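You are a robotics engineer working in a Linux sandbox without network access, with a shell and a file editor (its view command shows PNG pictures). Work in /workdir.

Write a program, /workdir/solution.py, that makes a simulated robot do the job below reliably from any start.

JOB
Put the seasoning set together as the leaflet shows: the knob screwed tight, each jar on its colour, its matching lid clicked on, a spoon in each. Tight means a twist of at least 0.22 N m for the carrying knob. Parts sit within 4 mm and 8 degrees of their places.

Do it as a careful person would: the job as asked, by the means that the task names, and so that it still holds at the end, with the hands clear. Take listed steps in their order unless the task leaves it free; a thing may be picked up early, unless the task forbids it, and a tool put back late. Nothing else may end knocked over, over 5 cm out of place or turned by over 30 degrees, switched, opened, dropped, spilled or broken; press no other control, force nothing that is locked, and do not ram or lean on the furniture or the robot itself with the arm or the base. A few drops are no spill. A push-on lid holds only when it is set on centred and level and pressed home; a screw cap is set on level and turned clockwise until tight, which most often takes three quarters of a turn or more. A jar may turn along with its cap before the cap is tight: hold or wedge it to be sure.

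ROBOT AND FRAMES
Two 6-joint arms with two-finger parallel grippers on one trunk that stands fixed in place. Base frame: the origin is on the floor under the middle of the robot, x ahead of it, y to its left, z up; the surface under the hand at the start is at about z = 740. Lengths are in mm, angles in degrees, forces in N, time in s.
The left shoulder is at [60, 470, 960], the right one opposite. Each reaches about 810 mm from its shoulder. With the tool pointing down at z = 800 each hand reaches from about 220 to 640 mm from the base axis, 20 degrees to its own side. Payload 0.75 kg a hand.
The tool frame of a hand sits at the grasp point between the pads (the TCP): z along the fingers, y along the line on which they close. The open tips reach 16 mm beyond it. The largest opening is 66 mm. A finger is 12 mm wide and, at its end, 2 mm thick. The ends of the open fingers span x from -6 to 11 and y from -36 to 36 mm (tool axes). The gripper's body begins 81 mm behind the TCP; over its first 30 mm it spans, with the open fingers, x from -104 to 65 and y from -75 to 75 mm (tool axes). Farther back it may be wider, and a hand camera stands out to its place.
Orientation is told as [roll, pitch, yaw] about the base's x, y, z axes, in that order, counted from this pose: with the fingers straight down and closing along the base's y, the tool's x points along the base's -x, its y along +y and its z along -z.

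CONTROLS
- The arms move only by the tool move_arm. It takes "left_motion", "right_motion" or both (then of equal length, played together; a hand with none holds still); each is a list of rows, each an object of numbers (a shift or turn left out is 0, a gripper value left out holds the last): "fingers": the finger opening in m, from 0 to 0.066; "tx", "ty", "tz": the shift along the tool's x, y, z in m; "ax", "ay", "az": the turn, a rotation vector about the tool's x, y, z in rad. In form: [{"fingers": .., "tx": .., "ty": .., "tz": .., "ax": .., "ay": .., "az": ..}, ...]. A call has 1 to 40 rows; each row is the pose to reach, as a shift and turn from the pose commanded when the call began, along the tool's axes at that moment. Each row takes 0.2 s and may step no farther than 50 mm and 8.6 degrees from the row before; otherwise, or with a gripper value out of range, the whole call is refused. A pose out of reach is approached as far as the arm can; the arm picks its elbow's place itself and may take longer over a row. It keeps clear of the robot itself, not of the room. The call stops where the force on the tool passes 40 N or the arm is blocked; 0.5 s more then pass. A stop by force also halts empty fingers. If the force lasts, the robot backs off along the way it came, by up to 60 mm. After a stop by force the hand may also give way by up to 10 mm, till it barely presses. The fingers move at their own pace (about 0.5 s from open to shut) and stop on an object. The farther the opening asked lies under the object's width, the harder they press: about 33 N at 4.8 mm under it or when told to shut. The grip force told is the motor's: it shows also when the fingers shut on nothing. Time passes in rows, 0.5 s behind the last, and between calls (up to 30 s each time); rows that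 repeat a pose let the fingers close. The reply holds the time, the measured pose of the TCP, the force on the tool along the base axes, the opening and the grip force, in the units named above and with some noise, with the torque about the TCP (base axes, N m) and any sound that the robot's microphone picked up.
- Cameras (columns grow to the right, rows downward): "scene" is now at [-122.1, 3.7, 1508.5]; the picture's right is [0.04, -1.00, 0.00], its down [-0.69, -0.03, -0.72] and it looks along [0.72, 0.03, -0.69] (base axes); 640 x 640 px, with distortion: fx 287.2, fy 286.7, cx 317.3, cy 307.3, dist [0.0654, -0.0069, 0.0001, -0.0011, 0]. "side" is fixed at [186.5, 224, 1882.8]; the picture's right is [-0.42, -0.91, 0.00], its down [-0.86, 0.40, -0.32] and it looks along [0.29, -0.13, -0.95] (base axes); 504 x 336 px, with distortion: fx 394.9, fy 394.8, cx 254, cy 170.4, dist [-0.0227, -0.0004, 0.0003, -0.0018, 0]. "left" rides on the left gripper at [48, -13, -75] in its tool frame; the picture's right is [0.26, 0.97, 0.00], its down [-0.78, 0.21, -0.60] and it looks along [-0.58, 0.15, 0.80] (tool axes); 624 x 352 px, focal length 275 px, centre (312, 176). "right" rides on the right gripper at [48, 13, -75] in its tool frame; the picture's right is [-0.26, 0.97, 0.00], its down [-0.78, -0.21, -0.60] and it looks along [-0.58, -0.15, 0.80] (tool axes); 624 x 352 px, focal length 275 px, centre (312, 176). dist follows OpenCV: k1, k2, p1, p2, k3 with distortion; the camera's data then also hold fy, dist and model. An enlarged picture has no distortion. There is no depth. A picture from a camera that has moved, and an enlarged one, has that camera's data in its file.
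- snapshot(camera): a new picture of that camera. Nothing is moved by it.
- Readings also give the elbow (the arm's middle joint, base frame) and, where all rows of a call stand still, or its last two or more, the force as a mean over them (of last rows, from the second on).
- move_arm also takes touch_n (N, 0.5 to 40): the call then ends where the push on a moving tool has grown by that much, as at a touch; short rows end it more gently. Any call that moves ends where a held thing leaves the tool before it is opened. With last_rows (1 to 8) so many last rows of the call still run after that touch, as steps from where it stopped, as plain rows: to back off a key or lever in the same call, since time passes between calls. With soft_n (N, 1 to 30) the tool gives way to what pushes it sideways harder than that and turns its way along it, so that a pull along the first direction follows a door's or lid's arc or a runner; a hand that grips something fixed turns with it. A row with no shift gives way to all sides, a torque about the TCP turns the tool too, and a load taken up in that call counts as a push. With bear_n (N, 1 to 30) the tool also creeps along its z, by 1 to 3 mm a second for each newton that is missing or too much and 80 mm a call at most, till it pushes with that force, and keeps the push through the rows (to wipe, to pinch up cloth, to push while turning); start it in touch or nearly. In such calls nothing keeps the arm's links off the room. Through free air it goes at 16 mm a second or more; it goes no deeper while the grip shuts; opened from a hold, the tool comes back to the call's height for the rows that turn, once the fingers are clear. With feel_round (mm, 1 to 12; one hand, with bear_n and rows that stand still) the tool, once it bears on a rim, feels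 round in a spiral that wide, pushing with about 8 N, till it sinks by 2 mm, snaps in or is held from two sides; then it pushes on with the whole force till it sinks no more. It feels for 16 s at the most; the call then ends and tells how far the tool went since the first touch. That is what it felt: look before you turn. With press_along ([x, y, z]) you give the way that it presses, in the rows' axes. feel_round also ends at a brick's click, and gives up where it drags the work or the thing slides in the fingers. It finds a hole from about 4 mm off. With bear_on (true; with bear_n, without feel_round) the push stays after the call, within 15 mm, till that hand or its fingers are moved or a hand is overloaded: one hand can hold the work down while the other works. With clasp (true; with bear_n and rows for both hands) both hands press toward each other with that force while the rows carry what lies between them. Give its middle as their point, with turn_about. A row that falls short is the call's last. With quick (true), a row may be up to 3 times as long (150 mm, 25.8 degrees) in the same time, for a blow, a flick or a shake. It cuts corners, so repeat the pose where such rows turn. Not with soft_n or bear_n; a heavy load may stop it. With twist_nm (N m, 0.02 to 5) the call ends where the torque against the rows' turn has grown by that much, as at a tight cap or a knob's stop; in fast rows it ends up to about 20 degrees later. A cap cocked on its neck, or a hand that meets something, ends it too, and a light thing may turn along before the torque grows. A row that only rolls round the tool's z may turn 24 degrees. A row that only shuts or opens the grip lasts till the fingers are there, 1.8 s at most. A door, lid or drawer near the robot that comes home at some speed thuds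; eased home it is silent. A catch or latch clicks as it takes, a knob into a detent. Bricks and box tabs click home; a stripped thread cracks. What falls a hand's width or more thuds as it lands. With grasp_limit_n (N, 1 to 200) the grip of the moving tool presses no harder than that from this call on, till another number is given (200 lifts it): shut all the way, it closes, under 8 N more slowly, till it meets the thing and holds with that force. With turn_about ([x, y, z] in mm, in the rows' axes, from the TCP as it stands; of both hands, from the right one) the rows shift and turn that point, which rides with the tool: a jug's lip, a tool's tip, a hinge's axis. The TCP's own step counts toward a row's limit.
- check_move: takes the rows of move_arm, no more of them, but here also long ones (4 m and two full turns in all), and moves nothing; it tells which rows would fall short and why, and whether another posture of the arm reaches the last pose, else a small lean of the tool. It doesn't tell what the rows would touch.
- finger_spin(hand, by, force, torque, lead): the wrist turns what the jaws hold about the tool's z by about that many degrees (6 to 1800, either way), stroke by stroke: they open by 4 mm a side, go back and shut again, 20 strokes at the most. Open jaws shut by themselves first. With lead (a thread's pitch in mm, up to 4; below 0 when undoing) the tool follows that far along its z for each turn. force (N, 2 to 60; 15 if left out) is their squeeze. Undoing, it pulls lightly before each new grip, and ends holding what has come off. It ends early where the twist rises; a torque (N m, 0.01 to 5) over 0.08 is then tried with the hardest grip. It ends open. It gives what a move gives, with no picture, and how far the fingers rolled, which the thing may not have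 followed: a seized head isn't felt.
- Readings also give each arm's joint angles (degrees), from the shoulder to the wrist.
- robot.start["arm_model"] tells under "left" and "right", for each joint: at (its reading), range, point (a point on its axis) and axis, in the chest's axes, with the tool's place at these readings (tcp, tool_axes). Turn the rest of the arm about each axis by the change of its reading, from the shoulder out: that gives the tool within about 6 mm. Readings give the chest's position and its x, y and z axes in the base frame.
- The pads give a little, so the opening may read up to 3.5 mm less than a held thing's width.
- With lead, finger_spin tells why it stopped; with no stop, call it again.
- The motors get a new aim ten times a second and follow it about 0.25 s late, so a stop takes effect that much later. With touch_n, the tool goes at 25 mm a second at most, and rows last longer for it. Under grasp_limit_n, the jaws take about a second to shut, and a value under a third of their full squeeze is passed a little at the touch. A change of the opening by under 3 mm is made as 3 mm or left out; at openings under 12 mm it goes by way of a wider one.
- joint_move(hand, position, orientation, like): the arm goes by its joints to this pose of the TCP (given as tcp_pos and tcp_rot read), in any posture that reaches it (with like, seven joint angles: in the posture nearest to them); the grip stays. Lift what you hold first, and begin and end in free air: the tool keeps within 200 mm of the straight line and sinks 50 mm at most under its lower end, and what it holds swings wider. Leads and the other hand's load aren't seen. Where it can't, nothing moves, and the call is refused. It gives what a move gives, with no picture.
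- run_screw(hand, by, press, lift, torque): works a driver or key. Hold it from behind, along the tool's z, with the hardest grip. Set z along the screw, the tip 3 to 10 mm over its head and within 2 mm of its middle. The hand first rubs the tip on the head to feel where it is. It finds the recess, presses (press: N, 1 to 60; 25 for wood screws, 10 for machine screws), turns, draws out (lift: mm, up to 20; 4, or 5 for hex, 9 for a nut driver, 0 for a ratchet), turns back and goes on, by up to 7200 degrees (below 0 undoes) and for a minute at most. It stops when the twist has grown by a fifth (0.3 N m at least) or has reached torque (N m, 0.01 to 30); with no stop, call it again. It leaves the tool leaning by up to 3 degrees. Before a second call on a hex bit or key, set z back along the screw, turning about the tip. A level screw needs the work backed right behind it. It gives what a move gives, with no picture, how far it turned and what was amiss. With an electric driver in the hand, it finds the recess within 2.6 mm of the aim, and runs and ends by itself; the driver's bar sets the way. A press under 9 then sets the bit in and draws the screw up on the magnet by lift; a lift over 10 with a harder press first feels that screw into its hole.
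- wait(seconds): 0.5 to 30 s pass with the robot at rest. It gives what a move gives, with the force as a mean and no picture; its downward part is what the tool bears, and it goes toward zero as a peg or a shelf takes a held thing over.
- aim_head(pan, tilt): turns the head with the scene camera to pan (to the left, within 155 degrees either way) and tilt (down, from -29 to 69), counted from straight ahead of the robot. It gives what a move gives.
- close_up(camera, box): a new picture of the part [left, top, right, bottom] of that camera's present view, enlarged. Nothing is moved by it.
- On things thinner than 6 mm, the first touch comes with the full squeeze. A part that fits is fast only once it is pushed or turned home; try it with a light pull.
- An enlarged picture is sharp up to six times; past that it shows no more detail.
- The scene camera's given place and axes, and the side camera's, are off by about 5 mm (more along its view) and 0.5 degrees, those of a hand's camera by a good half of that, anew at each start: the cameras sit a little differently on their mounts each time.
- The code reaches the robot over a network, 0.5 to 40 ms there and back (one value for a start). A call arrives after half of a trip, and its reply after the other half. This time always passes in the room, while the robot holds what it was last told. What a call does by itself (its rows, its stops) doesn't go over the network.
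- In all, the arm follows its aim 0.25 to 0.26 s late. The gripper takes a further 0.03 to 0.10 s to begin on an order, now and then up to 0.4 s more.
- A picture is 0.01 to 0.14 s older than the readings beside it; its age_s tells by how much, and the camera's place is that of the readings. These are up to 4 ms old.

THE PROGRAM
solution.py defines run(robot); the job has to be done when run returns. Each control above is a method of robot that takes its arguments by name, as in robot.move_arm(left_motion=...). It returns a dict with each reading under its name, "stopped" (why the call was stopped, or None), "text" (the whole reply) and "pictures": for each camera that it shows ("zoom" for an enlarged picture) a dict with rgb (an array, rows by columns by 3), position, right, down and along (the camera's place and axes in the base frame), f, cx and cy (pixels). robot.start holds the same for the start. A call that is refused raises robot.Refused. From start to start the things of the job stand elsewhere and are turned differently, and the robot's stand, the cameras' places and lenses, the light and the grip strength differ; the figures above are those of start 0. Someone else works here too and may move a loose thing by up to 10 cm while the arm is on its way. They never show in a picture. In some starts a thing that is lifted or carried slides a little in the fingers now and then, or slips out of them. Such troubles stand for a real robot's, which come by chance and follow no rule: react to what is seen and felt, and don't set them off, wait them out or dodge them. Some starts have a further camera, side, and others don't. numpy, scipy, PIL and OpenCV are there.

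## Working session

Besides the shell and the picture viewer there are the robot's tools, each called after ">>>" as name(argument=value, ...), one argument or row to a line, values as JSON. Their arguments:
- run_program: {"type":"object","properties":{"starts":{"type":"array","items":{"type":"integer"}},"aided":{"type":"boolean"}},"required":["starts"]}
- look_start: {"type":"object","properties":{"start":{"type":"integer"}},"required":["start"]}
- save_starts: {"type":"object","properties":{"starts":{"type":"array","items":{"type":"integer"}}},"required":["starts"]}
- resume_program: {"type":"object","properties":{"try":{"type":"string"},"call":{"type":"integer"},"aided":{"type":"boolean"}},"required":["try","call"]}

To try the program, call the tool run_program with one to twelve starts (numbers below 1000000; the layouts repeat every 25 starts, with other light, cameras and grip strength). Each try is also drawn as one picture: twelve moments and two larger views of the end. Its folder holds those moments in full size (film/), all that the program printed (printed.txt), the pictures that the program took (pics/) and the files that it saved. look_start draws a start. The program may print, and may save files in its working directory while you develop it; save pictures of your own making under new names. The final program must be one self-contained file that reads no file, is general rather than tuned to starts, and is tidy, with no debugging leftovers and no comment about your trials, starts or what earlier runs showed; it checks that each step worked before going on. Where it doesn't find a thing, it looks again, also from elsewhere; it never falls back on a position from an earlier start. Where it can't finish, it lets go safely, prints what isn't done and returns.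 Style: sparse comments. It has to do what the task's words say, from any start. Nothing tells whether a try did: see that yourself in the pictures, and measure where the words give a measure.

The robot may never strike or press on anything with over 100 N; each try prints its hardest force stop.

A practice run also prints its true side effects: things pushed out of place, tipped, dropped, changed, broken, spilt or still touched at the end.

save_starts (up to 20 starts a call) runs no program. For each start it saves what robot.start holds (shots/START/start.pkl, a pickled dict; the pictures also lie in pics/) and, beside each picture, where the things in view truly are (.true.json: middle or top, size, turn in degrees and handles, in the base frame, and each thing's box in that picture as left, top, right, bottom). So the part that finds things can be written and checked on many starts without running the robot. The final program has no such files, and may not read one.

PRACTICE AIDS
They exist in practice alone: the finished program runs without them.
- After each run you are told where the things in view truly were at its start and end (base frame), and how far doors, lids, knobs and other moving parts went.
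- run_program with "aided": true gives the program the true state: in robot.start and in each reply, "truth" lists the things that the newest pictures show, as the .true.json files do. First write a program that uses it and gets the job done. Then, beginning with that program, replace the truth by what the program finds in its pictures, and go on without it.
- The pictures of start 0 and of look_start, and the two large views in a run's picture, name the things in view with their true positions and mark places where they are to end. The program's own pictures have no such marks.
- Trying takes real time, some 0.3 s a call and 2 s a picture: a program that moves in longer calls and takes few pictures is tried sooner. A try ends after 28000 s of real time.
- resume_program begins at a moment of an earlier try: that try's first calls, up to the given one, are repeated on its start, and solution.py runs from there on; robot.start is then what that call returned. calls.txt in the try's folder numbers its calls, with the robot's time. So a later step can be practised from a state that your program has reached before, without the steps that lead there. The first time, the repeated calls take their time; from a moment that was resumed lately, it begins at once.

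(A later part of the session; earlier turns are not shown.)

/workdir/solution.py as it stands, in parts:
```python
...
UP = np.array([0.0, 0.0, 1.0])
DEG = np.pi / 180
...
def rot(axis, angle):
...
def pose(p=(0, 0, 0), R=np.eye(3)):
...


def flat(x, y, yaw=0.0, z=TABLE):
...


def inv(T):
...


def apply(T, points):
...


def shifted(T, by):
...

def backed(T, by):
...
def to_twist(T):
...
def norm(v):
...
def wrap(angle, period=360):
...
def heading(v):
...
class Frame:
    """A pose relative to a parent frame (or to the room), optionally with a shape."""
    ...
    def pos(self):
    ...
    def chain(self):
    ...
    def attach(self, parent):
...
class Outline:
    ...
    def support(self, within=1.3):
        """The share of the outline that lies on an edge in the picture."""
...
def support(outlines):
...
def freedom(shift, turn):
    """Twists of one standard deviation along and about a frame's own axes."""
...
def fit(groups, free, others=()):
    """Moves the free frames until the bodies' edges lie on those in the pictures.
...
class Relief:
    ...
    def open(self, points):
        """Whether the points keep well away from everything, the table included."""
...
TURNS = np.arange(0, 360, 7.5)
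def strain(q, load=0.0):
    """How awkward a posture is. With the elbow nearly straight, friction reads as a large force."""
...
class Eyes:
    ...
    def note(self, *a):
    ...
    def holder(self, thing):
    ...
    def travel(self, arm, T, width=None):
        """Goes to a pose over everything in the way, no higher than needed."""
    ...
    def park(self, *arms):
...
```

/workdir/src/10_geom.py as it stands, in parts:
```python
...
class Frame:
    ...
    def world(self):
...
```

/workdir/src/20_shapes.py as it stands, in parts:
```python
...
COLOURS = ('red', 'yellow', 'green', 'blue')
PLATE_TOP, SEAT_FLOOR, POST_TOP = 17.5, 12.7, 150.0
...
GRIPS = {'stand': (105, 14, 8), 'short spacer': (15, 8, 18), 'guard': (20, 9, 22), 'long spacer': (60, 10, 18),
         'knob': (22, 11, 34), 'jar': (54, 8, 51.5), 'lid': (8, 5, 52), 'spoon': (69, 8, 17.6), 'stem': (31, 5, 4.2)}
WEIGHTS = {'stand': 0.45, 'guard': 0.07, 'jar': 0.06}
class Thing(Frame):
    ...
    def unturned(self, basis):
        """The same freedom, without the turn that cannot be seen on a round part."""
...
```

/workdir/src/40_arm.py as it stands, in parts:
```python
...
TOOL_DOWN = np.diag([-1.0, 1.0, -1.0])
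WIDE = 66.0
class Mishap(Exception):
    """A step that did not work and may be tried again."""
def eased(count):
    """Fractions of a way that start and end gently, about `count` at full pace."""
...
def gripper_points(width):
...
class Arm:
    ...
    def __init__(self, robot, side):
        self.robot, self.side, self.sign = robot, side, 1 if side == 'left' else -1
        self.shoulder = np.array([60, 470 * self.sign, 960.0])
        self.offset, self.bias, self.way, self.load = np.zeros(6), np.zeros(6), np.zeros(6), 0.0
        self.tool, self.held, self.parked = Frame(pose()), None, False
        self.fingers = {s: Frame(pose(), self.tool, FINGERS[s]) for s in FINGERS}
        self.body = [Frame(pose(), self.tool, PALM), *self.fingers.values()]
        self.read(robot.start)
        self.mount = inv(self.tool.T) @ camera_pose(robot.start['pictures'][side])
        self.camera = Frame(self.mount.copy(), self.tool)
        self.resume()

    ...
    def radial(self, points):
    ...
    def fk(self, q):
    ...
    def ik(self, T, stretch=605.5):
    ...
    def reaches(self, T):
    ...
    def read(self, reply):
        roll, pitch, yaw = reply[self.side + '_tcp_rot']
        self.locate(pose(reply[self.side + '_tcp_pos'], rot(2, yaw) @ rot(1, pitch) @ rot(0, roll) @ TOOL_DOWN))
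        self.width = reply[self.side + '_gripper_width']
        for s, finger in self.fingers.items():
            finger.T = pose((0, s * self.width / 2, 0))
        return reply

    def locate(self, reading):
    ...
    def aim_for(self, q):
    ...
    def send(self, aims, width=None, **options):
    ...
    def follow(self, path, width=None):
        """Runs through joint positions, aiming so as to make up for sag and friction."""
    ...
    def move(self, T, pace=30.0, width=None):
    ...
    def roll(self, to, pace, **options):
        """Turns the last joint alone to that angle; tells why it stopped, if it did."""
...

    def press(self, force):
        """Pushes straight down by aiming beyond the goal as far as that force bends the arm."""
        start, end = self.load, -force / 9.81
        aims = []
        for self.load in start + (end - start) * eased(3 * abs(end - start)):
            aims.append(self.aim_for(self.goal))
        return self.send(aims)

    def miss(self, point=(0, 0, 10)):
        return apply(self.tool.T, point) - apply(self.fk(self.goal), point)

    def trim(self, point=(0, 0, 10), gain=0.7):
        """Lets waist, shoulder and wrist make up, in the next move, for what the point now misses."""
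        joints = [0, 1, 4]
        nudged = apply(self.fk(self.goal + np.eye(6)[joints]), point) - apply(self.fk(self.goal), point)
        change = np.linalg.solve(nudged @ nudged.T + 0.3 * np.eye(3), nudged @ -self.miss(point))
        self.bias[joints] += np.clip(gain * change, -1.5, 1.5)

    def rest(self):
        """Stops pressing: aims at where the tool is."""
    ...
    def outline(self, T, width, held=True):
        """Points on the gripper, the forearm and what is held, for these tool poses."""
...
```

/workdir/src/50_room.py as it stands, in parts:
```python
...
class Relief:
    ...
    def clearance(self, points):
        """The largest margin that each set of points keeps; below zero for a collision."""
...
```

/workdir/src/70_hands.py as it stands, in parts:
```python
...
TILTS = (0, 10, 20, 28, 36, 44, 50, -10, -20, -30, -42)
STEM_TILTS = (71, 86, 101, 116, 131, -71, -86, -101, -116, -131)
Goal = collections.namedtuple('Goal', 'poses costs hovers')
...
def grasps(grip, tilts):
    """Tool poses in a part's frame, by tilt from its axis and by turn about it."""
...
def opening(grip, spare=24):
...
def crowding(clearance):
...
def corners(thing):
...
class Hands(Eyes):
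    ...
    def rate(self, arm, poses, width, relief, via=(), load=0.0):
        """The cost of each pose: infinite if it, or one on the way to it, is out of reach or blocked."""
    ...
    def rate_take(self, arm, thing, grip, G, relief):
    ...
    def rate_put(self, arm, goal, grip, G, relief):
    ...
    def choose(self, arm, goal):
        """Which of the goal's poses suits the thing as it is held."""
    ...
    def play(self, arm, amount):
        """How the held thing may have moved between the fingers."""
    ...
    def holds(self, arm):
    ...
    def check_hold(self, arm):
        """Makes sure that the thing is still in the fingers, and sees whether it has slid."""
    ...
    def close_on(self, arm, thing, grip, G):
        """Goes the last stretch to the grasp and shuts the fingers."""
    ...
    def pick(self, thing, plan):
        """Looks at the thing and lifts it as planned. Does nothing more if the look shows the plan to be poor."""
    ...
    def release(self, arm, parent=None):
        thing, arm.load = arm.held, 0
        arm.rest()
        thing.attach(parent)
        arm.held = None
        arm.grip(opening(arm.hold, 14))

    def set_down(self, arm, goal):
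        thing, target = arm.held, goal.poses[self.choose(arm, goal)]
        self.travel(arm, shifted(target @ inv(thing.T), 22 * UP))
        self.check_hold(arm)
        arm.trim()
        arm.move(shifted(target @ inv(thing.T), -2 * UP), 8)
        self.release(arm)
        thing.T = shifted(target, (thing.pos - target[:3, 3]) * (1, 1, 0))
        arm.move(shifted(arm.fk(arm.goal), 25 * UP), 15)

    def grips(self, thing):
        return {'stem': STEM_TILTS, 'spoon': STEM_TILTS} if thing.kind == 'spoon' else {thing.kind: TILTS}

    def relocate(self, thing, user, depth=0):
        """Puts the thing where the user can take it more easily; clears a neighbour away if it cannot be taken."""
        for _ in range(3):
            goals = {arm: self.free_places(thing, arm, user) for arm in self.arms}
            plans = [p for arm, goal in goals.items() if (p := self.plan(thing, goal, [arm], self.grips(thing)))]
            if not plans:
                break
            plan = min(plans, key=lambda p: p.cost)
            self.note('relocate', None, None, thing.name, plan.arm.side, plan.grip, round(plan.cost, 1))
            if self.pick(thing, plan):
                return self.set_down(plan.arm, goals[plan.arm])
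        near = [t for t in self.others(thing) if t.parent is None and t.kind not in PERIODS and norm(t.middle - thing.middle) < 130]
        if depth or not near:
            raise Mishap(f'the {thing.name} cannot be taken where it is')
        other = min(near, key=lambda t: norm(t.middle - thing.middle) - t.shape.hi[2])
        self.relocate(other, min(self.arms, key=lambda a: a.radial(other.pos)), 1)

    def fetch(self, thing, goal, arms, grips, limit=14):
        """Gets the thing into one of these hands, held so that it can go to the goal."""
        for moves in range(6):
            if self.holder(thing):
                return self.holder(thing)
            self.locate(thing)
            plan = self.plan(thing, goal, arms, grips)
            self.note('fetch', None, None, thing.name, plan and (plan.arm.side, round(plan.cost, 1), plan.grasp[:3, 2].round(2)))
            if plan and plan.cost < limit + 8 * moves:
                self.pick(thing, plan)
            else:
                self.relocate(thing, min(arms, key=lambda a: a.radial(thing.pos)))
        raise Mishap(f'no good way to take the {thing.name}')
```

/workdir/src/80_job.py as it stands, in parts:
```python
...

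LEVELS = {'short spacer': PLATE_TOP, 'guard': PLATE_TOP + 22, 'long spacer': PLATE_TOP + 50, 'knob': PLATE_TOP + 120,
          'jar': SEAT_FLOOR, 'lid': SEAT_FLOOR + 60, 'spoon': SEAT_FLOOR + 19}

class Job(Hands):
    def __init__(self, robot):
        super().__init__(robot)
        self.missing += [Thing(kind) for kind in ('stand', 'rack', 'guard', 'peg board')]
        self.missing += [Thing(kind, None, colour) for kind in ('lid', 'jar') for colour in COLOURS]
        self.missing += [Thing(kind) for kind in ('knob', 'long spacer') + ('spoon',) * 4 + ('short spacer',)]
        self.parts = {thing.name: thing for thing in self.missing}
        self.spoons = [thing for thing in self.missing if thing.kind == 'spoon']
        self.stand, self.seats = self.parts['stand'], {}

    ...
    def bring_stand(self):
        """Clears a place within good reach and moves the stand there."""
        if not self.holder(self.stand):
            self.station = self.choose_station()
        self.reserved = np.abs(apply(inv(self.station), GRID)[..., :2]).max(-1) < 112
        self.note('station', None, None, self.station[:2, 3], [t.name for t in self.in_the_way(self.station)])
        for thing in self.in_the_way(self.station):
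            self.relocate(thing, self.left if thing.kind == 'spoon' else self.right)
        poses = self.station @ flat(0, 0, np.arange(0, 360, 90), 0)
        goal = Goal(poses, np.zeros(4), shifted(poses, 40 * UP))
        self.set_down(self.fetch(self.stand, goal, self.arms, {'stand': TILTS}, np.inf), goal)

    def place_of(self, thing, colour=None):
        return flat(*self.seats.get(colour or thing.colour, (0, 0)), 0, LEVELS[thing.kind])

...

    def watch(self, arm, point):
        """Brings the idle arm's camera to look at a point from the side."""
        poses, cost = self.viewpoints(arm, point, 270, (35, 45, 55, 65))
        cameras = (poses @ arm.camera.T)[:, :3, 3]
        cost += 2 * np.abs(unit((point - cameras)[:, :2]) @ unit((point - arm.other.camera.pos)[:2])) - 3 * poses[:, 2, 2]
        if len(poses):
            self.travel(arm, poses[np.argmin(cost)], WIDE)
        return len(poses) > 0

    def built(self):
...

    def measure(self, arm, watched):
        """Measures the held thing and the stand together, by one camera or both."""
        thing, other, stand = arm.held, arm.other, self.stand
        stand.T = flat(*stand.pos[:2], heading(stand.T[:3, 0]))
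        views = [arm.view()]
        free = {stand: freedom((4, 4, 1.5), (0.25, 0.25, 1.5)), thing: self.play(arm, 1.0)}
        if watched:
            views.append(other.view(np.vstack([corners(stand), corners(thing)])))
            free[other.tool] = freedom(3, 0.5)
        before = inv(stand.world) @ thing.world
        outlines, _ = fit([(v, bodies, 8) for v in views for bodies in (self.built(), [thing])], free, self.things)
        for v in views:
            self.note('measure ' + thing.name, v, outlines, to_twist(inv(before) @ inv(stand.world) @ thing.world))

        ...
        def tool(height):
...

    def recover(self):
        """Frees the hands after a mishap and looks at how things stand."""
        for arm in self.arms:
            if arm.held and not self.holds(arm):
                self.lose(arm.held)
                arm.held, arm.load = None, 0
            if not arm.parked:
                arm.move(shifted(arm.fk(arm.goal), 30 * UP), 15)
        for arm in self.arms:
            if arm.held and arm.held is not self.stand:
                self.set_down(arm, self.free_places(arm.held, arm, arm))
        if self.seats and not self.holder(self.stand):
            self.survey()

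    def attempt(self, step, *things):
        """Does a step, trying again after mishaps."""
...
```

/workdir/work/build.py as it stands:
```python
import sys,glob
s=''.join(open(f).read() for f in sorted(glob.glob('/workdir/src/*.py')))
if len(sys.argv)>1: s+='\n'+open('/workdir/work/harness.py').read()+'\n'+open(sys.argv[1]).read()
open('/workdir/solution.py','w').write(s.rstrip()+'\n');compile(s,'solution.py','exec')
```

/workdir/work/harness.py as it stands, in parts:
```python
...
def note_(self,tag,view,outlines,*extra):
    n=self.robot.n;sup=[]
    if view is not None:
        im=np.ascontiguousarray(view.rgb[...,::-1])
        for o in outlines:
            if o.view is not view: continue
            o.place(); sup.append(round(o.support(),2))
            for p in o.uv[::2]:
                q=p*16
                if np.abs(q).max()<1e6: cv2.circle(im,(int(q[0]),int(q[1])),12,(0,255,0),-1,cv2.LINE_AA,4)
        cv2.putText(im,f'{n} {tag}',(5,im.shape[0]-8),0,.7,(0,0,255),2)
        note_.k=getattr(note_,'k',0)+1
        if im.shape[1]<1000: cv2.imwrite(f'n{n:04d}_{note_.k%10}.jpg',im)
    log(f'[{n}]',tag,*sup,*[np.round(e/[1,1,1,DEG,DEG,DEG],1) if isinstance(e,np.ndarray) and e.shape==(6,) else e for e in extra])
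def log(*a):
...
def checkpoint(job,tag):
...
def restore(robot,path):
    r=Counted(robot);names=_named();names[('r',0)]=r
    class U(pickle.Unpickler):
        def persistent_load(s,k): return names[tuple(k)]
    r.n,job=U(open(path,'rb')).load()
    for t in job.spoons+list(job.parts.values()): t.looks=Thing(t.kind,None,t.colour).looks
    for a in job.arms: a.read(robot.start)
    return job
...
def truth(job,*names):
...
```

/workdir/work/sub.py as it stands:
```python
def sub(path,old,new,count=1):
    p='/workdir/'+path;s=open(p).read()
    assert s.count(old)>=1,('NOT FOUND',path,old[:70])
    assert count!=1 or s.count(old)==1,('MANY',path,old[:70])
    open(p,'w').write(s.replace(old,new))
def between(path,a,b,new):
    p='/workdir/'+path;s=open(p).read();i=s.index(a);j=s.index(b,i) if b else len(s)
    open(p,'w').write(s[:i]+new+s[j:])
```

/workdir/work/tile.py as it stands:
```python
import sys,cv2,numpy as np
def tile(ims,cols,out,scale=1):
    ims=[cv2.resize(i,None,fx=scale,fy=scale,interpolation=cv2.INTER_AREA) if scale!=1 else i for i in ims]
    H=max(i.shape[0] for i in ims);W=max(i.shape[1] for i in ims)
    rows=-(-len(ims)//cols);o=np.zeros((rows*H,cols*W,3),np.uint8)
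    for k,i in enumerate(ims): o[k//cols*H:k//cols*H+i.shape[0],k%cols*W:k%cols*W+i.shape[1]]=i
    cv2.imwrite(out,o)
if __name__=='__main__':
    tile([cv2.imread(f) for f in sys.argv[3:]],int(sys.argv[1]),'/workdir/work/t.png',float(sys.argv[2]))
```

```bash
cd /workdir && python3 - <<'E'
import sys;sys.path.insert(0,'work')
from sub import *
# arm
sub('src/40_arm.py',"self.tool, self.held, self.parked = Frame(pose()), None, False","self.tool, self.held, self.hold, self.parked, self.clicked = Frame(pose()), None, None, False, False")
sub('src/40_arm.py',"""        self.width = reply[self.side + '_gripper_width']
""","""        self.width, self.twist = reply[self.side + '_gripper_width'], -self.fk(self.q - self.offset)[:3, 2] @ reply[self.side + '_ft_torque']
        self.clicked |= 'click' in str(reply.get('heard'))
""")
between('src/40_arm.py',"    def press(self","    def miss(self",'''    def press(self, force):
        """Pushes straight down by aiming beyond the goal as far as that force would bend the arm."""
        start, end, aims = self.load, -force / 9.81, []
        for self.load in start + (end - start) * eased(3 * abs(end - start)):
            aims.append(self.aim_for(self.goal))
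        if self.send(aims)['stopped']:
            self.load = 0
            raise Mishap(f'the {self.side} arm was stopped while pressing')

''')
sub('src/40_arm.py',"""nudged @ -self.miss(point))""","""nudged @ -np.maximum(self.miss(point), (-9, -9, -3)))""")
# hands
sub('src/70_hands.py',"""        thing, arm.load = arm.held, 0
        arm.rest()
        thing.attach(parent)
        arm.held = None
        arm.grip(opening(arm.hold, 14))
""","""        thing, arm.load = arm.held, 0
        arm.rest()
        thing.attach(parent)
        arm.held = None
        arm.grip(opening(arm.hold, 14))

    def stand_off(self, arm, T):
        \"\"\"A pose straight behind this one from which the hand can travel, clear of the other arm.\"\"\"
        relief, poses = self.relief(arm=arm.other), [backed(T, back) for back in range(70, 161, 30)]
        return next((P for P in poses if relief.open(arm.outline(P, WIDE))), poses[-1])

    def plan_handover(self, giver, goal):
        \"\"\"Where the giver should hold the thing out, and how the other hand should take it for the goal.\"\"\"
        thing, taker, grip = giver.held, giver.other, giver.held.kind
        G = grasps(grip, TILTS[:1] if grip == 'knob' else TILTS)[:, ::2].reshape(-1, 4, 4)
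        giving = cKDTree(apply(inv(thing.T), gripper_points(opening(giver.hold, 14))))
        gap = giving.query(apply(G, gripper_points(opening(grip))))[0].min(1)
        cost = crowding(gap - 3) + (np.arccos(-G[:, 2, 2].clip(-1, 1)) / DEG / 25) ** 2
        G, cost = G[np.argsort(cost)[:60]], np.sort(cost)[:60]
        cost += self.rate_put(taker, goal, grip, G, self.relief()).min(1)
        grid = np.array(list(itertools.product(TURNS[::2], range(15, 100, 20), TURNS[::2])), float)
        R = rot(2, grid[:, 0]) @ rot(1, 180 - grid[:, 1]) @ rot(2, grid[:, 2])
        offers = pose(np.array(list(itertools.product((340, 420), (-60, 0, 60), (1010, 1060))), float)[:, None], R).reshape(-1, 4, 4)
        offers = offers[giver.reaches(offers) & giver.reaches(backed(offers, 160))]
        offers = offers[np.argsort(strain(giver.ik(offers)))[:2500]]
        takes = (offers @ thing.T)[:, None] @ G
        cost = cost + strain(giver.ik(offers))[:, None] + strain(taker.ik(takes)) + 4 * np.maximum(takes[..., 2, 2] + 0.3, 0)
        cost[~(taker.reaches(takes) & taker.reaches(backed(takes, 160)))] = np.inf
        i, k = np.unravel_index(np.argmin(cost), cost.shape)
        self.note('handover', None, None, thing.name, cost[i, k].round(1), offers[i][:3, 2:].T.round(2).tolist(), takes[i, k][:3, 2].round(2), G[k][:3, 2].round(2))
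        if not np.isfinite(cost[i, k]):
            raise Mishap(f'the {thing.name} cannot be passed to the other hand')
        return offers[i], G[k]

    def hand_over(self, giver, goal):
        thing, taker = giver.held, giver.other
        offer, G = self.plan_handover(giver, goal)
        self.travel(giver, offer)
        self.check_hold(giver)
        self.travel(taker, self.stand_off(taker, thing.world @ G), WIDE)
        for back, width in ((60, WIDE), (28, opening(thing.kind))):
            taker.move(backed(thing.world @ G, back), 15, width)
            view = taker.view()
            view.blockers = list(taker.fingers.values())
            outlines, _ = fit([(view, [thing, *giver.fingers.values()], back / 5)],
                              {giver.tool: freedom(back / 15, 0.7), thing: self.play(giver, 0.7)}, giver.body)
            self.note('take ' + thing.name, view, outlines, to_twist(inv(giver.fk(giver.q)) @ giver.tool.T))
        grasped = self.close_on(taker, thing, thing.kind, G)
        self.release(giver, taker.tool)
        thing.T, taker.held, taker.load = grasped, thing, WEIGHTS.get(thing.kind, 0)
        giver.move(self.stand_off(giver, giver.fk(giver.goal)), 20)
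        self.check_hold(taker)
        return taker
""")
between('src/70_hands.py',"    def fetch(self",None,'''    def fetch(self, thing, goal, arms, tilts=TILTS, limit=14):
        """Gets the thing into one of these hands, held so that it can go to the goal."""
        for moves in range(6):
            if self.holder(thing):
                return self.holder(thing)
            self.locate(thing)
            plan = self.plan(thing, goal, arms, {thing.kind: tilts})
            self.note('fetch', None, None, thing.name, plan and (plan.arm.side, round(float(plan.cost), 1), plan.grasp[:3, 2].round(2)))
            if plan and plan.cost < limit + 8 * moves:
                self.pick(thing, plan)
            elif not thing.upright and (plan := self.plan(thing, None, [a.other for a in arms], self.grips(thing))):
                self.note('for handover', None, None, plan.arm.side, plan.grip, round(float(plan.cost), 1), (thing.world @ plan.grasp)[:3, 2].round(2))
                if self.pick(thing, plan):
                    self.hand_over(plan.arm, goal)
            else:
                user = min(arms, key=lambda a: a.radial(thing.pos))
                self.relocate(thing, user if thing.upright else user.other)
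        raise Mishap(f'no good way to take the {thing.name}')
''')
sub('src/70_hands.py',"{'stem': STEM_TILTS, 'spoon': STEM_TILTS} if","{'stem': STEM_TILTS} if")
sub('src/80_job.py',"self.fetch(self.stand, goal, self.arms, {'stand': TILTS}, np.inf)","self.fetch(self.stand, goal, self.arms, limit=np.inf)")
between('src/80_job.py',"LEVELS =","class Job",'''# How high each part ends on what carries it, and how far above that it meets its opening.
LEVELS = {'short spacer': (PLATE_TOP, 132.5), 'guard': (PLATE_TOP + 22, 110.5), 'long spacer': (PLATE_TOP + 50, 82.5),
          'knob': (PLATE_TOP + 120, 12.5), 'jar': (SEAT_FLOOR, 32.8), 'lid': (60, 10), 'spoon': (-41, 55)}
TIGHT = 0.45


''')
between('src/80_job.py',"    def place_of(self","    def watch(self",'')
between('src/80_job.py',"    def measure(self","    def recover(self",'''    def level_stand(self):
        """Lays the stand's model flat again, and tells how it may have moved."""
        self.stand.T = flat(*self.stand.pos[:2], heading(self.stand.T[:3, 0]))
        free = {self.stand: freedom((4, 4, 1.5), (0.25, 0.25, 1.5))}
        if self.guard.parent is self.stand:
            free[self.guard] = freedom((0.2, 0.2, 0.1), (0.2, 0.2, 1))
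        return free

    def measure(self, arm, place, watched):
        """Measures the held thing and its place together, by one camera or both."""
        thing, other = arm.held, arm.other
        views, free = [arm.view()], {**self.level_stand(), thing: self.play(arm, 1.0)}
        if place.parent is not self.stand:
            free[place.parent] = freedom((0.6, 0.6, 0.2), (0.3, 0.3, 0))
        if watched:
            views.append(other.view(np.vstack([corners(self.stand), corners(thing)])))
            free[other.tool] = freedom(3, 0.5)
        before = inv(place.world) @ thing.world
        outlines, _ = fit([(v, bodies, 8) for v in views for bodies in (self.built(), [thing])], free, self.things)
        for v in views:
            self.note('measure ' + thing.name, v, outlines, to_twist(inv(before) @ inv(place.world) @ thing.world))
        if min(support([o for o in outlines if (o.body is thing) == held]) for held in (True, False)) < 0.35:
            raise Mishap(f'the {thing.name} or the stand does not look as it should')

    def lower(self, arm, place, height, pace, aside=(0, 0, 0)):
        """Brings the held thing to that height over its place; tells what its foot then misses."""
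        arm.move(shifted(place.world, height * UP + aside) @ inv(arm.held.T), pace)
        return arm.miss(arm.held.T[:3, 3])

    def enter(self, arm, place, depth):
        """Lowers the held thing into the opening of its place; tries again where it catches."""
        thing, entry = arm.held, LEVELS[arm.held.kind][1]
        self.travel(arm, shifted(place.world, (entry + 24) * UP) @ inv(thing.T))
        self.check_hold(arm)
        watched = self.watch(arm.other, apply(place.world, (entry - 20) * UP))
        for aside in ((0, 0), (0, 0), (1.5, 0), (-1.5, 0), (0, 1.5), (0, -1.5)):
            aside = rot(2, arm.q[0]) @ (*aside, 0)
            self.measure(arm, place, watched)
            for height in (15, 9, 4):
                miss = self.lower(arm, place, entry + height, 3, aside)
                self.note('stage', None, None, height, miss.round(1))
                arm.trim(thing.T[:3, 3], 0.8 if height > 10 else 0.6)
                if height == 9:
                    self.measure(arm, place, watched)
            miss = self.lower(arm, place, entry - 9, 1.2, aside)
            self.note('in', None, None, miss.round(1))
            if miss[2] < 9 - depth:
                return watched
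            self.lower(arm, place, entry + 24, 12)
        raise Mishap(f'the {thing.name} does not go in')

    def bring(self, thing, carrier, arms, tilts=TILTS, drops=(0,), depth=4):
        """Fetches a part and starts it into its place; returns the arm, the place and how far it may drop there."""
        level, entry = LEVELS[thing.kind]
        spot = self.seats[thing.colour] if thing.kind == 'jar' else (0, 0)
        turn, drop = np.array(list(itertools.product(range(0, 360, 90) if thing is self.guard else TURNS, drops)), float).T
        places = flat(*spot, turn, level)
        poses = carrier.world @ places
        goal = Goal(shifted(poses, np.outer(drop, UP)), drop / 12, shifted(poses, (entry + 25) * UP))
        arm = self.fetch(thing, goal, arms, tilts)
        i = self.choose(arm, goal)
        place = Frame(places[i], carrier)
        self.enter(arm, place, depth)
        return arm, place, drop[i]

    def inspect(self, arm, thing, shift=2.0, turn=2.0):
        """Measures a part on the stand from where the hand is; tells whether it was seen."""
        view, last = arm.view(), thing.T
        free = {**self.level_stand(), thing: thing.unturned(freedom(shift, (2, 2, turn)))}
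        outlines, _ = fit([(view, self.built(), 6), (view, [thing], 2 * shift)], free, self.things)
        self.note('inspect ' + thing.name, view, outlines, to_twist(inv(last) @ thing.T))
        return support([o for o in outlines if o.body is thing]) > 0.42

    def leave(self, arm, place):
        """Lets the held part go and checks that it sits in its place."""
        thing = arm.held
        self.release(arm, place.parent)
        thing.T = place.T
        arm.move(shifted(arm.fk(arm.goal), 55 * UP), 15)
        seen = self.inspect(arm, thing)

    def thread(self, thing):
        """Slides a spacer or the guard down the post."""
        arms = self.arms if thing is self.guard else [self.right]
        arm, place, drop = self.bring(thing, self.stand, arms, drops=(0, 12, 24, 36, 48))
        self.lower(arm, place, drop + 10, 20)
        arm.trim(thing.T[:3, 3])
        miss = self.lower(arm, place, drop - 1, 4)
        self.note('down', None, None, drop, miss.round(1))
        self.leave(arm, place)

    def skew(self):
        return wrap(heading(self.guard.T[:3, 0]), 90)

    def square_guard(self, tolerance=1.0):
        """Turns the guard by its rim until its holes are over the seats."""
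        arm, guard = self.right, self.guard
        rims = [rot(2, side) @ (76.75, y, 3) for side in range(0, 360, 90) for y in (-43, 43)]
        G = np.array([pose(rim - R @ (3, 0, 10), R) for k, rim in enumerate(rims) for flip in (90, 270)
                      for R in rot(2, 90 * (k // 2) + flip) @ rot(1, 180 - np.arange(-20.0, 21, 10))])
        for _ in range(4):
            if abs(self.skew()) < tolerance:
                return
            self.park(arm.other)
            relief = self.relief()
            square = guard.world @ flat(0, 0, -self.skew(), 0)
            grasp = G[np.argmin(self.rate_take(arm, guard, 'rim', G, relief) + self.rate(arm, square @ G, opening('rim'), relief))]
            self.travel(arm, shifted(guard.world @ grasp, 30 * UP), opening('rim'))
            self.inspect(arm, guard, 0.5, 3)
            self.close_on(arm, guard, 'rim', grasp)
            start, skew = arm.fk(arm.goal), self.skew()
            turns = guard.world @ flat(0, 0, -skew * eased(abs(skew) / 1.5), 0) @ inv(guard.world)
            arm.follow(arm.ik(turns @ start))
            self.note('squared', None, None, round(skew, 1), arm.miss().round(1))
            guard.T = guard.T @ flat(0, 0, -skew, 0)
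            arm.grip(opening('rim'))
            arm.move(shifted(arm.fk(arm.goal), 40 * UP), 15)
            self.inspect(arm, guard, 0.5, 3)
        raise Mishap('the guard does not stay over the seats')

    def regrip_knob(self, knob):
        """Turns the open hand back and shuts it centred on the knob; tells how far the knob has yet to go."""
        arm = self.right

        def grasp():
            return np.r_[arm.ik(pose(apply(knob.world, (0, 0, 27)), TOOL_DOWN))[:5], -160]

        if not arm.synced or norm(arm.tool.pos - knob.middle) > 25:
            self.travel(arm, shifted(arm.fk(grasp()), 40 * UP), opening('knob', 14))
            arm.move(arm.fk(grasp()), 10)
        arm.roll(-160, 22)
        view = arm.view()
        outlines, _ = fit([(view, self.built(), 4)], {**self.level_stand(), knob: freedom((0.2, 0.2, 1.5), (0.3, 0.3, 0))}, self.things)
        self.note('knob', view, outlines, knob.T[:3, 3].round(1), round(self.skew(), 1))
        arm.follow([grasp()])
        arm.trim()
        arm.follow([grasp()])
        arm.grip(0)
        arm.hold = 'knob'
        if not self.holds(arm):
            raise Mishap('the fingers missed the knob')
        return knob.T[2, 3] - LEVELS['knob'][0]

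    def screw(self, knob):
        """Screws the knob down stroke by stroke, bearing on the stand so that it does not turn along."""
        arm = self.right
        if knob.parent is not self.stand:
            self.bring(knob, self.stand, [arm], (0,), depth=3)
            self.release(arm, self.stand)
            knob.T = flat(0, 0, 0, knob.T[2, 3])
        snug = tight = False
        for _ in range(14):
            left = self.regrip_knob(knob)
            arm.press(16 if left < 2 else 10)
            if snug:
                while arm.twist < TIGHT and arm.goal[5] < -80:
                    arm.roll(arm.goal[5] + 4, 3)
                snug = tight = arm.twist >= TIGHT
            else:
                snug = arm.roll(160, 8 if left < 2 else 14, twist_nm=0.15)
            self.note('stroke', None, None, round(left, 1), round(arm.twist, 2), round(arm.q[5]), round(heading(self.stand.T[:3, 0]), 1))
            arm.load = 0
            arm.rest()
            arm.grip(opening('knob', 14))
            if tight:
                return arm.move(shifted(arm.fk(arm.goal), 40 * UP), 15)
        raise Mishap('the knob does not get tight')

    def seat(self, jar):
        arm, place, _ = self.bring(jar, self.stand, [self.right])
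        self.lower(arm, place, 9, 6)
        arm.trim(jar.T[:3, 3])
        miss = self.lower(arm, place, -2, 2)
        self.note('down', None, None, miss.round(1))
        self.leave(arm, place)

    def cap(self, lid):
        self.right.clicked = False
        arm, place, _ = self.bring(lid, self.parts[lid.colour + ' jar'], [self.right], depth=-9)
        for force in (8, 14, 20, 26, 31):
            if not arm.clicked:
                arm.press(force)
                self.note('press', None, None, force, arm.miss(lid.T[:3, 3]).round(1), self.robot.last['right_ft_force'], arm.clicked)
        self.leave(arm, place)

    def add_spoon(self, lid):
        loose = self.locate(*[s for s in self.spoons if self.stand not in s.chain()])
        spoon = min(loose, key=lambda s: self.left.radial(s.pos))
        arm, place, _ = self.bring(spoon, lid, [self.right])
        self.lower(arm, place, 12, 8)
        arm.trim(apply(spoon.T, 50 * UP))
        miss = self.lower(arm, place, 0, 3)
        self.note('down', None, None, miss.round(1))
        self.leave(arm, place)

''')
sub('src/80_job.py',"self.stand, self.seats = self.parts['stand'], {}","self.stand, self.guard, self.seats = self.parts['stand'], self.parts['guard'], {}")
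sub('src/20_shapes.py',"'stem': (31, 5, 4.2)}","'stem': (31, 5, 4.2),\n         'rim': (3, 6, 12.5)}")
sub('work/harness.py',"    for a in job.arms: a.read(robot.start)","    job.guard=job.parts['guard']\n    for a in job.arms: a.clicked=False;a.read(robot.start)")
E
cat > work/e10.py <<'E'
def experiment(robot):
    job=restore(robot,'/workdir/runs/023_start0/cp_long.pkl')
    job.screw(job.parts['knob']);truth(job,'knob','base','guard');checkpoint(job,'knob')
    for c in COLOURS:
        job.attempt(job.seat,job.parts[c+' jar']);checkpoint(job,c+'jar')
    truth(job,'jar')
    for c in COLOURS:
        job.attempt(job.cap,job.parts[c+' lid']);checkpoint(job,c+'lid')
    for c in COLOURS:
        job.attempt(job.add_spoon,job.parts[c+' lid']);checkpoint(job,c+'spoon')
E
python3 work/build.py work/e10.py; cp solution.py work/sol_a.py
```

```text
(no output)
```

>>> resume_program(
  try="023_start0",
  call=205,
  aided=true,
)

```text
start 0: the program ran to its end; ended at 444 s after 98 calls; force stops 0; side effects: cruet knob is still touched; picture: runs/026_start0/film.png
truly, at the start (base frame, mm): seasoning stand base middle [511.0, -15.0, 815.0], turned -89.0 degrees; short spacer middle [308.0, -146.0, 751.0], turned -127.0 degrees; jar guard middle [517.0, 187.0, 754.0], turned -4.0 degrees; long spacer middle [343.0, -76.0, 775.0], turned 94.0 degrees; red spoon jar middle [432.0, -365.0, 775.0], turned 132.0 degrees; stopper spoon middle [563.0, 540.0, 755.0], turned -12.0 degrees; yellow spoon jar middle [343.0, 2.0, 775.0], turned 177.0 degrees; stopper spoon middle [420.0, 459.0, 756.0], turned 104.0 degrees; green spoon jar middle [683.0, -83.0, 775.0], turned -24.0 degrees; stopper spoon middle [633.0, 348.0, 756.0], turned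 -24.0 degrees; blue spoon jar middle [622.0, -203.0, 775.0], turned -167.0 degrees; stopper spoon middle [675.0, 294.0, 755.0], turned -111.0 degrees; carrying knob middle [375.0, 78.0, 756.0], turned -19.0 degrees; red jar lid middle [525.0, -178.0, 747.0], turned 104.0 degrees; yellow jar lid middle [331.0, -388.0, 747.0], turned -106.0 degrees; green jar lid middle [637.0, -342.0, 747.0], turned 119.0 degrees
truly, at the end (base frame, mm): seasoning stand base middle [400.0, -106.0, 815.0], turned -90.0 degrees; jar guard middle [399.0, -106.0, 794.0], turned -88.0 degrees; long spacer middle [400.0, -106.0, 843.0], turned 88.0 degrees; red spoon jar middle [432.0, -365.0, 775.0], turned 132.0 degrees; stopper spoon middle [563.0, 540.0, 755.0], turned -12.0 degrees; yellow spoon jar middle [531.0, -376.0, 775.0], turned 132.0 degrees; stopper spoon middle [420.0, 459.0, 756.0], turned 104.0 degrees; green spoon jar middle [683.0, -83.0, 775.0], turned -24.0 degrees; stopper spoon middle [633.0, 348.0, 756.0], turned -24.0 degrees; blue spoon jar middle [622.0, -203.0, 775.0], turned -167.0 degrees; stopper spoon middle [675.0, 294.0, 755.0], turned -111.0 degrees; carrying knob middle [400.0, -106.0, 896.0], turned -96.0 degrees; red jar lid middle [507.0, -279.0, 747.0], turned 120.0 degrees; yellow jar lid middle [331.0, -388.0, 747.0], turned -106.0 degrees; green jar lid middle [637.0, -342.0, 747.0], turned 119.0 degrees; blue jar lid middle [383.0, -257.0, 747.0], turned -148.0 degrees
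_answer:53 <call:67 <f:1800 <send:808 <send_:1812 <roll:853 <screw:1726 <experiment:1871 <run:1860 Refused('the rows must be a list of 1 to 40 entries')
```

```bash
cd /workdir && sed -i 's/arm.roll(160, 8 if left < 2 else 14/arm.roll(160, 9 if left < 2 else 14/' src/80_job.py && python3 work/build.py work/e10.py; grep "knob\|stroke" runs/026_start0/log.txt | tail -12
```

```text
[241] measure knob 0.82 0.88 0.75 0.67 [ 0.   0.4 -0.5 -0.3 -0.2  0.1]
[247] knob 0.75 0.86 0.78 0.68 [ -0.    0.  144.8] 2.0
[253] stroke 7.3 0.02 160 1.9
[257] knob 0.76 0.81 0.86 0.68 [  0.   -0.1 143.5] 1.8
[263] stroke 6.0 0.07 159 2.1
[267] knob 0.72 0.84 0.82 0.78 [  0.1  -0.1 142.4] 2.0
[273] stroke 4.9 0.09 159 1.8
[277] knob 0.74 0.84 0.83 0.72 [  0.1  -0.2 141.8] 1.8
[283] stroke 4.3 0.05 160 0.3
[287] knob 0.78 0.85 0.86 0.74 [  0.   -0.2 140.7] 1.8
[293] stroke 3.2 0.06 159 0.3
[297] knob 0.7 0.82 0.82 0.68 [  0.   -0.3 139.4] 1.9
```

>>> resume_program(
  try="023_start0",
  call=205,
  aided=true,
)

```text
start 0: the program ran to its end; ended at 610 s after 230 calls; force stops 0; side effects: none; picture: runs/027_start0/film.png
truly, at the start (base frame, mm): seasoning stand base middle [511.0, -15.0, 815.0], turned -89.0 degrees; short spacer middle [308.0, -146.0, 751.0], turned -127.0 degrees; jar guard middle [517.0, 187.0, 754.0], turned -4.0 degrees; long spacer middle [343.0, -76.0, 775.0], turned 94.0 degrees; red spoon jar middle [432.0, -365.0, 775.0], turned 132.0 degrees; stopper spoon middle [563.0, 540.0, 755.0], turned -12.0 degrees; yellow spoon jar middle [343.0, 2.0, 775.0], turned 177.0 degrees; stopper spoon middle [420.0, 459.0, 756.0], turned 104.0 degrees; green spoon jar middle [683.0, -83.0, 775.0], turned -24.0 degrees; stopper spoon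 middle [633.0, 348.0, 756.0], turned -24.0 degrees; blue spoon jar middle [622.0, -203.0, 775.0], turned -167.0 degrees; stopper spoon middle [675.0, 294.0, 755.0], turned -111.0 degrees; carrying knob middle [375.0, 78.0, 756.0], turned -19.0 degrees; red jar lid middle [525.0, -178.0, 747.0], turned 104.0 degrees; yellow jar lid middle [331.0, -388.0, 747.0], turned -106.0 degrees; green jar lid middle [637.0, -342.0, 747.0], turned 119.0 degrees
truly, at the end (base frame, mm): seasoning stand base middle [409.0, -101.0, 815.0], turned -86.0 degrees; jar guard middle [408.0, -100.0, 794.0], turned -85.0 degrees; long spacer middle [409.0, -100.0, 843.0], turned 92.0 degrees; red spoon jar middle [363.0, -62.0, 788.0], turned 99.0 degrees; stopper spoon middle [563.0, 540.0, 755.0], turned -12.0 degrees; yellow spoon jar middle [368.0, -147.0, 788.0], turned 166.0 degrees; stopper spoon middle [420.0, 459.0, 756.0], turned 104.0 degrees; green spoon jar middle [683.0, -83.0, 775.0], turned -24.0 degrees; stopper spoon middle [633.0, 348.0, 756.0], turned -24.0 degrees; blue spoon jar middle [622.0, -203.0, 775.0], turned -167.0 degrees; stopper spoon middle [675.0, 294.0, 755.0], turned -111.0 degrees; carrying knob middle [409.0, -101.0, 894.0], turned 39.0 degrees; red jar lid middle [507.0, -279.0, 747.0], turned 120.0 degrees; yellow jar lid middle [331.0, -388.0, 747.0], turned -106.0 degrees; green jar lid middle [637.0, -342.0, 747.0], turned 119.0 degrees; blue jar lid middle [383.0, -257.0, 747.0], turned -148.0 degrees
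[313] STOP stopped in row 30 (right hand): the torque grew by the amount asked; the commanded pose is now the measured on
[('seasonin', 401, -108, 815, -90.0, 0), ('jar guar', 401, -107, 794, -88.0, 0), ('carrying', 401, -108, 894, 35.0, 0)]
== knob call 335 t=501.8 real=259 incalls=253
== redjar call 363 t=544.1 real=327 incalls=320
== yellowjar call 391 t=585.7 real=386 incalls=376
Trouble: the green jar cannot be taken where it is.
Trouble: the green jar cannot be taken where it is.
Trouble: the green jar cannot be taken where it is.
Trouble: the green jar cannot be taken where it is.
Trouble: the green jar cannot be taken where it is.
Trouble: the green jar cannot be taken where it is.
relocate:1463 <fetch:1483 <bring:1626 <seat:1736 <attempt:1782 <experiment:1873 <run:1860 Mishap('the green jar cannot be taken where it is')
```

```bash
cd /workdir && awk '/stroke/{f=1} f' runs/027_start0/log.txt | uniq | tail -48 | cut -c1-110 | head -42; python3 work/tile.py 2 1 runs/027_start0/n0363* runs/027_start0/n0391* runs/027_start0/n0350*
```

```text
[293] stroke 3.1 0.06 159 -0.6
[297] knob 0.72 0.84 0.83 0.72 [ -0.   -0.1 139.4] 2.0
[303] stroke 1.9 0.03 160 -0.6
[307] knob 0.78 0.84 0.83 0.69 [ -0.   -0.2 138.4] 1.9
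[313] stroke 0.9 -0.19 95 -0.6
[322] knob 0.73 0.84 0.82 0.67 [ -0.   -0.2 137.6] 1.8
[331] stroke 0.1 0.5 -147 0.3
== knob
[335] fetch red jar ('right', 1.3, array([ 0.17,  0.04, -0.98]))
[339] sight red jar 0.79 [-0.8 -0.7 -0.6]
[341] sight red jar 0.76 [ 0.2 -0.   0. ]
[344] gripped red jar 51.1 [-0.4  0.2 -0. ]
[346] hold red jar 0.76 [-0.2 -0.3  0.5 -0.   0.1 -0. ]
[348] hold red jar 0.77 [-0.  -0.1  0.  -0.1  0.1 -0. ]
[351] measure red jar 0.55 0.75 0.75 0.65 0.77 [-0.1  0.4 -0.1  0.1 -0.3 -0. ]
[351] measure red jar 0.82 0.84 0.65 0.71 0.43 0.6 [-0.1  0.4 -0.1  0.1 -0.3 -0. ]
[352] stage 15 [0.5 0.2 2. ]
[353] stage 9 [0.  0.1 0.4]
[355] measure red jar 0.57 0.74 0.58 0.65 0.77 [-0.1 -0.  -0.2  0.1 -0.2  0.1]
[355] measure red jar 0.84 0.82 0.67 0.72 0.33 0.52 [-0.1 -0.  -0.2  0.1 -0.2  0.1]
[356] stage 4 [-0.4  0.9 -0.1]
[357] in [ 0.8 -0.3  2.6]
[359] down [ 2.9  2.2 -1.5]
[363] inspect red jar 0.71 0.82 0.87 0.67 0.84 0.87 [ 1.  -0.7 -1.1  0.   0.4  0. ]
== redjar
[363] fetch yellow jar ('right', 0.9, array([ 0.09,  0.15, -0.98]))
[367] sight yellow jar 0.7 [-0.1  0.1 -1.3]
[369] sight yellow jar 0.77 [ 0.3 -0.  -0.7]
[372] gripped yellow jar 51.1 [-0.5  1.5  0.3]
[374] hold yellow jar 0.76 [ 0.2 -0.2  0.3 -0.1  0.   0. ]
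[376] hold yellow jar 0.72 [ 0.2 -0.2 -0.  -0.2 -0.2  0. ]
[379] measure yellow jar 0.53 0.74 0.45 0.75 0.58 0.73 [-1.3 -0.6  0.   0.3 -0.2 -0.1]
[379] measure yellow jar 0.67 0.79 0.79 0.76 0.92 0.0 0.57 [-1.3 -0.6  0.   0.3 -0.2 -0.1]
[380] stage 15 [0.6 0.8 0.9]
[381] stage 9 [ 0.2 -0.7  0.4]
[383] measure yellow jar 0.55 0.73 0.0 0.74 0.66 0.74 [-0.  -0.1 -0.7  0.3 -0.3  0.1]
[383] measure yellow jar 0.73 0.76 0.81 0.74 0.88 0.0 0.6 [-0.  -0.1 -0.7  0.3 -0.3  0.1]
[384] stage 4 [0.3 0.2 0.7]
[385] in [-0.4  0.5  0.6]
[387] down [-0.2 -0.1  1.3]
[391] inspect yellow jar 0.6 0.78 0.49 0.86 0.74 0.79 0.86 [ 0.2 -0.4 -1.4 -0.2  0.5 -0. ]
== yellowjar[ WARN:0@0.009] global loadsave.cpp:275 findDecoder imread_('runs/027_start0/n0350*'): can't open/read file: check file path/integrity
Traceback (most recent call last):
  File "/workdir/work/tile.py", line 9, in <module>
    tile([cv2.imread(f) for f in sys.argv[3:]],int(sys.argv[1]),'/workdir/work/t.png',float(sys.argv[2]))
    ~~~~^^^^^^^^^^^^^^^^^^^^^^^^^^^^^^^^^^^^^^^^^^^^^^^^^^^^^^^^^^^^^^^^^^^^^^^^^^^^^^^^^^^^^^^^^^^^^^^^^
  File "/workdir/work/tile.py", line 4, in tile
    H=max(i.shape[0] for i in ims);W=max(i.shape[1] for i in ims)
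  File "/workdir/work/tile.py", line 4, in <genexpr>
    H=max(i.shape[0] for i in ims);W=max(i.shape[1] for i in ims)
          ^^^^^^^
AttributeError: 'NoneType' object has no attribute 'shape'
```

```bash
cd /workdir && python3 - <<'E'
import sys;sys.path.insert(0,'work')
from sub import *
sub('work/harness.py',"    for a in job.arms: a.clicked=False;a.read(robot.start)","    for a in job.arms:\n        a.clicked=False\n        if robot.start: a.read(robot.start)")
sub('work/harness.py',"    log(f'[{n}]',tag,","""    tr=[t for t in self.robot.truth or [] if 'base' in t['name']]
    if tr:
        now=np.r_[tr[0]['centre'][:2],tr[0]['yaw']]
        if np.abs(now-getattr(note_,'stand',0)).max()>1.5: note_.stand=now;log('   true stand',now,'est',self.stand.pos[:2].round(1))
    log(f'[{n}]',tag,""")
E
cat > work/off.py <<'E'
import glob,os
os.makedirs('/tmp/off',exist_ok=True);os.chdir('/tmp/off')
exec(''.join(open(f).read() for f in sorted(glob.glob('/workdir/src/*.py')))+open('/workdir/work/harness.py').read())
class NoRobot: start={}
def load(run,tag): return restore(NoRobot(),f'/workdir/runs/{run}/cp_{tag}.pkl')
E
python3 - <<'E'
exec(open('/workdir/work/off.py').read())
job=load('027_start0','yellowjar');t=job.parts['green jar'];arm=job.right
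print(t.pos,arm.radial(t.pos))
G=grasps('jar',(44,50,56,62,70));T=t.world@G;rel=job.relief([t])
for nm,P in(('T',T),('back',backed(T,70)),('up',shifted(T,30*UP))): print(nm,arm.reaches(P).sum(1))
for k in range(5):
    ok=arm.reaches(T[k]);print(k,rel.clearance(arm.outline(T[k][ok],66,False)) if ok.any() else '',arm.ik(T[k][ok])[:3].round() )
print(job.rate_take(arm,t,'jar',G,rel).min(1))
E
```

```text
[685.82 -80.96 739.45] 736.8842829172984
T [0 0 0 0 0]
back [10  8  8  8  5]
up [0 4 3 3 3]
0  []
1  []
2  []
3  []
4  []
[inf inf inf inf inf]
```

```bash
cd /workdir && python3 - <<'E'
import pickle,glob
f=sorted(glob.glob('shots/*/start.pkl'))[0];S=pickle.load(open(f,'rb'))
for j in S['arm_model']['right']['joints'] if 'joints' in S['arm_model']['right'] else S['arm_model']['right']: print(j)
exec(open('/workdir/work/sv.py').read())
for s in range(15):
    L=pickle.load(open(f'/workdir/work/things_{s}.pkl','rb'))
    r=[(int(min(norm(T[:2,3]-(60,-470)),norm(T[:2,3]-(60,470)))),k,T[:2,3].astype(int).tolist()) for k,T,c in L if k not in('rack','peg board')]
    print(s,sorted(r)[::-1][:3])
E
```

```text
at
range
point
axis
slides
tcp
tool_axes
0 [(733, 'jar', [683, -83]), (677, 'spoon', [710, 280]), (640, 'stand', [511, -15])]
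1 [(636, 'stand', [535, -47]), (608, 'long spacer', [652, 329]), (589, 'jar', [587, -205])]
2 [(640, 'stand', [524, 28]), (603, 'jar', [631, -276]), (574, 'long spacer', [617, 330])]
3 [(712, 'jar', [624, -34]), (657, 'knob', [626, 136]), (644, 'lid', [602, -122])]
4 [(659, 'lid', [634, -145]), (642, 'guard', [595, 115]), (625, 'jar', [654, -273])]
5 [(710, 'spoon', [697, 155]), (698, 'jar', [693, -174]), (686, 'stand', [563, -3])]
6 [(652, 'jar', [563, -55]), (581, 'spoon', [590, 230]), (564, 'knob', [510, -130])]
7 [(697, 'jar', [679, -149]), (663, 'spoon', [663, 194]), (613, 'lid', [657, -329])]
8 [(710, 'spoon', [652, 76]), (672, 'jar', [670, -188]), (637, 'stand', [534, -43])]
9 [(700, 'short spacer', [714, 218]), (678, 'stand', [629, -101]), (659, 'spoon', [705, 337])]
10 [(735, 'spoon', [632, 8]), (634, 'lid', [680, -337]), (566, 'stand', [547, -180])]
11 [(676, 'jar', [628, -103]), (612, 'stand', [508, 53]), (594, 'jar', [586, -192])]
12 [(667, 'long spacer', [638, 137]), (640, 'stand', [567, -78]), (596, 'jar', [628, -287])]
13 [(646, 'spoon', [647, 200]), (617, 'spoon', [571, 123]), (616, 'stand', [529, -70])]
14 [(679, 'lid', [646, -126]), (627, 'spoon', [618, 183]), (606, 'stand', [504, -57])]
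```

```bash
cd /workdir && python3 - <<'E'
import pickle,glob
f=sorted(glob.glob('shots/*/start.pkl'))[0];S=pickle.load(open(f,'rb'))
for s in('left','right'): print(S['arm_model'][s]['range'])
exec(open('/workdir/work/off.py').read())
job=load('027_start0','yellowjar');t=job.parts['green jar'];arm=job.right
G=grasps('jar',(44,50,56,62,70,80));T=t.world@G
q=arm.ik(T)
for k in range(6):
    i=np.argmin(q[k,:,1]+1000*(q[k,:,2]<28));print(q[k,i].round(), T[k,i,:3,2])
E
```

```text
[[-175.0, 175.0], [-104.0, 70.0], [0.0, 0.0], [2.0, 178.0], [-175.0, 175.0], [-105.0, 126.0], [-175.0, 175.0]]
[[-175.0, 175.0], [-104.0, 70.0], [0.0, 0.0], [2.0, 178.0], [-175.0, 175.0], [-105.0, 126.0], [-175.0, 175.0]]
[32. 70. 32. -3. 34.  5.] [ 0.6   0.34 -0.72]
[32. 65. 44. -6. 21.  7.] [ 0.66  0.38 -0.65]
[ 33.  64.  51. -14.   9.  15.] [ 0.72  0.41 -0.56]
[  33.   63.   56. -119.    3.  120.] [ 0.77  0.44 -0.47]
[  33.   64.   60. -169.   14.  170.] [ 0.81  0.47 -0.34]
[  33.   67.   62. -174.   29.  175.] [ 0.85  0.49 -0.18]
```

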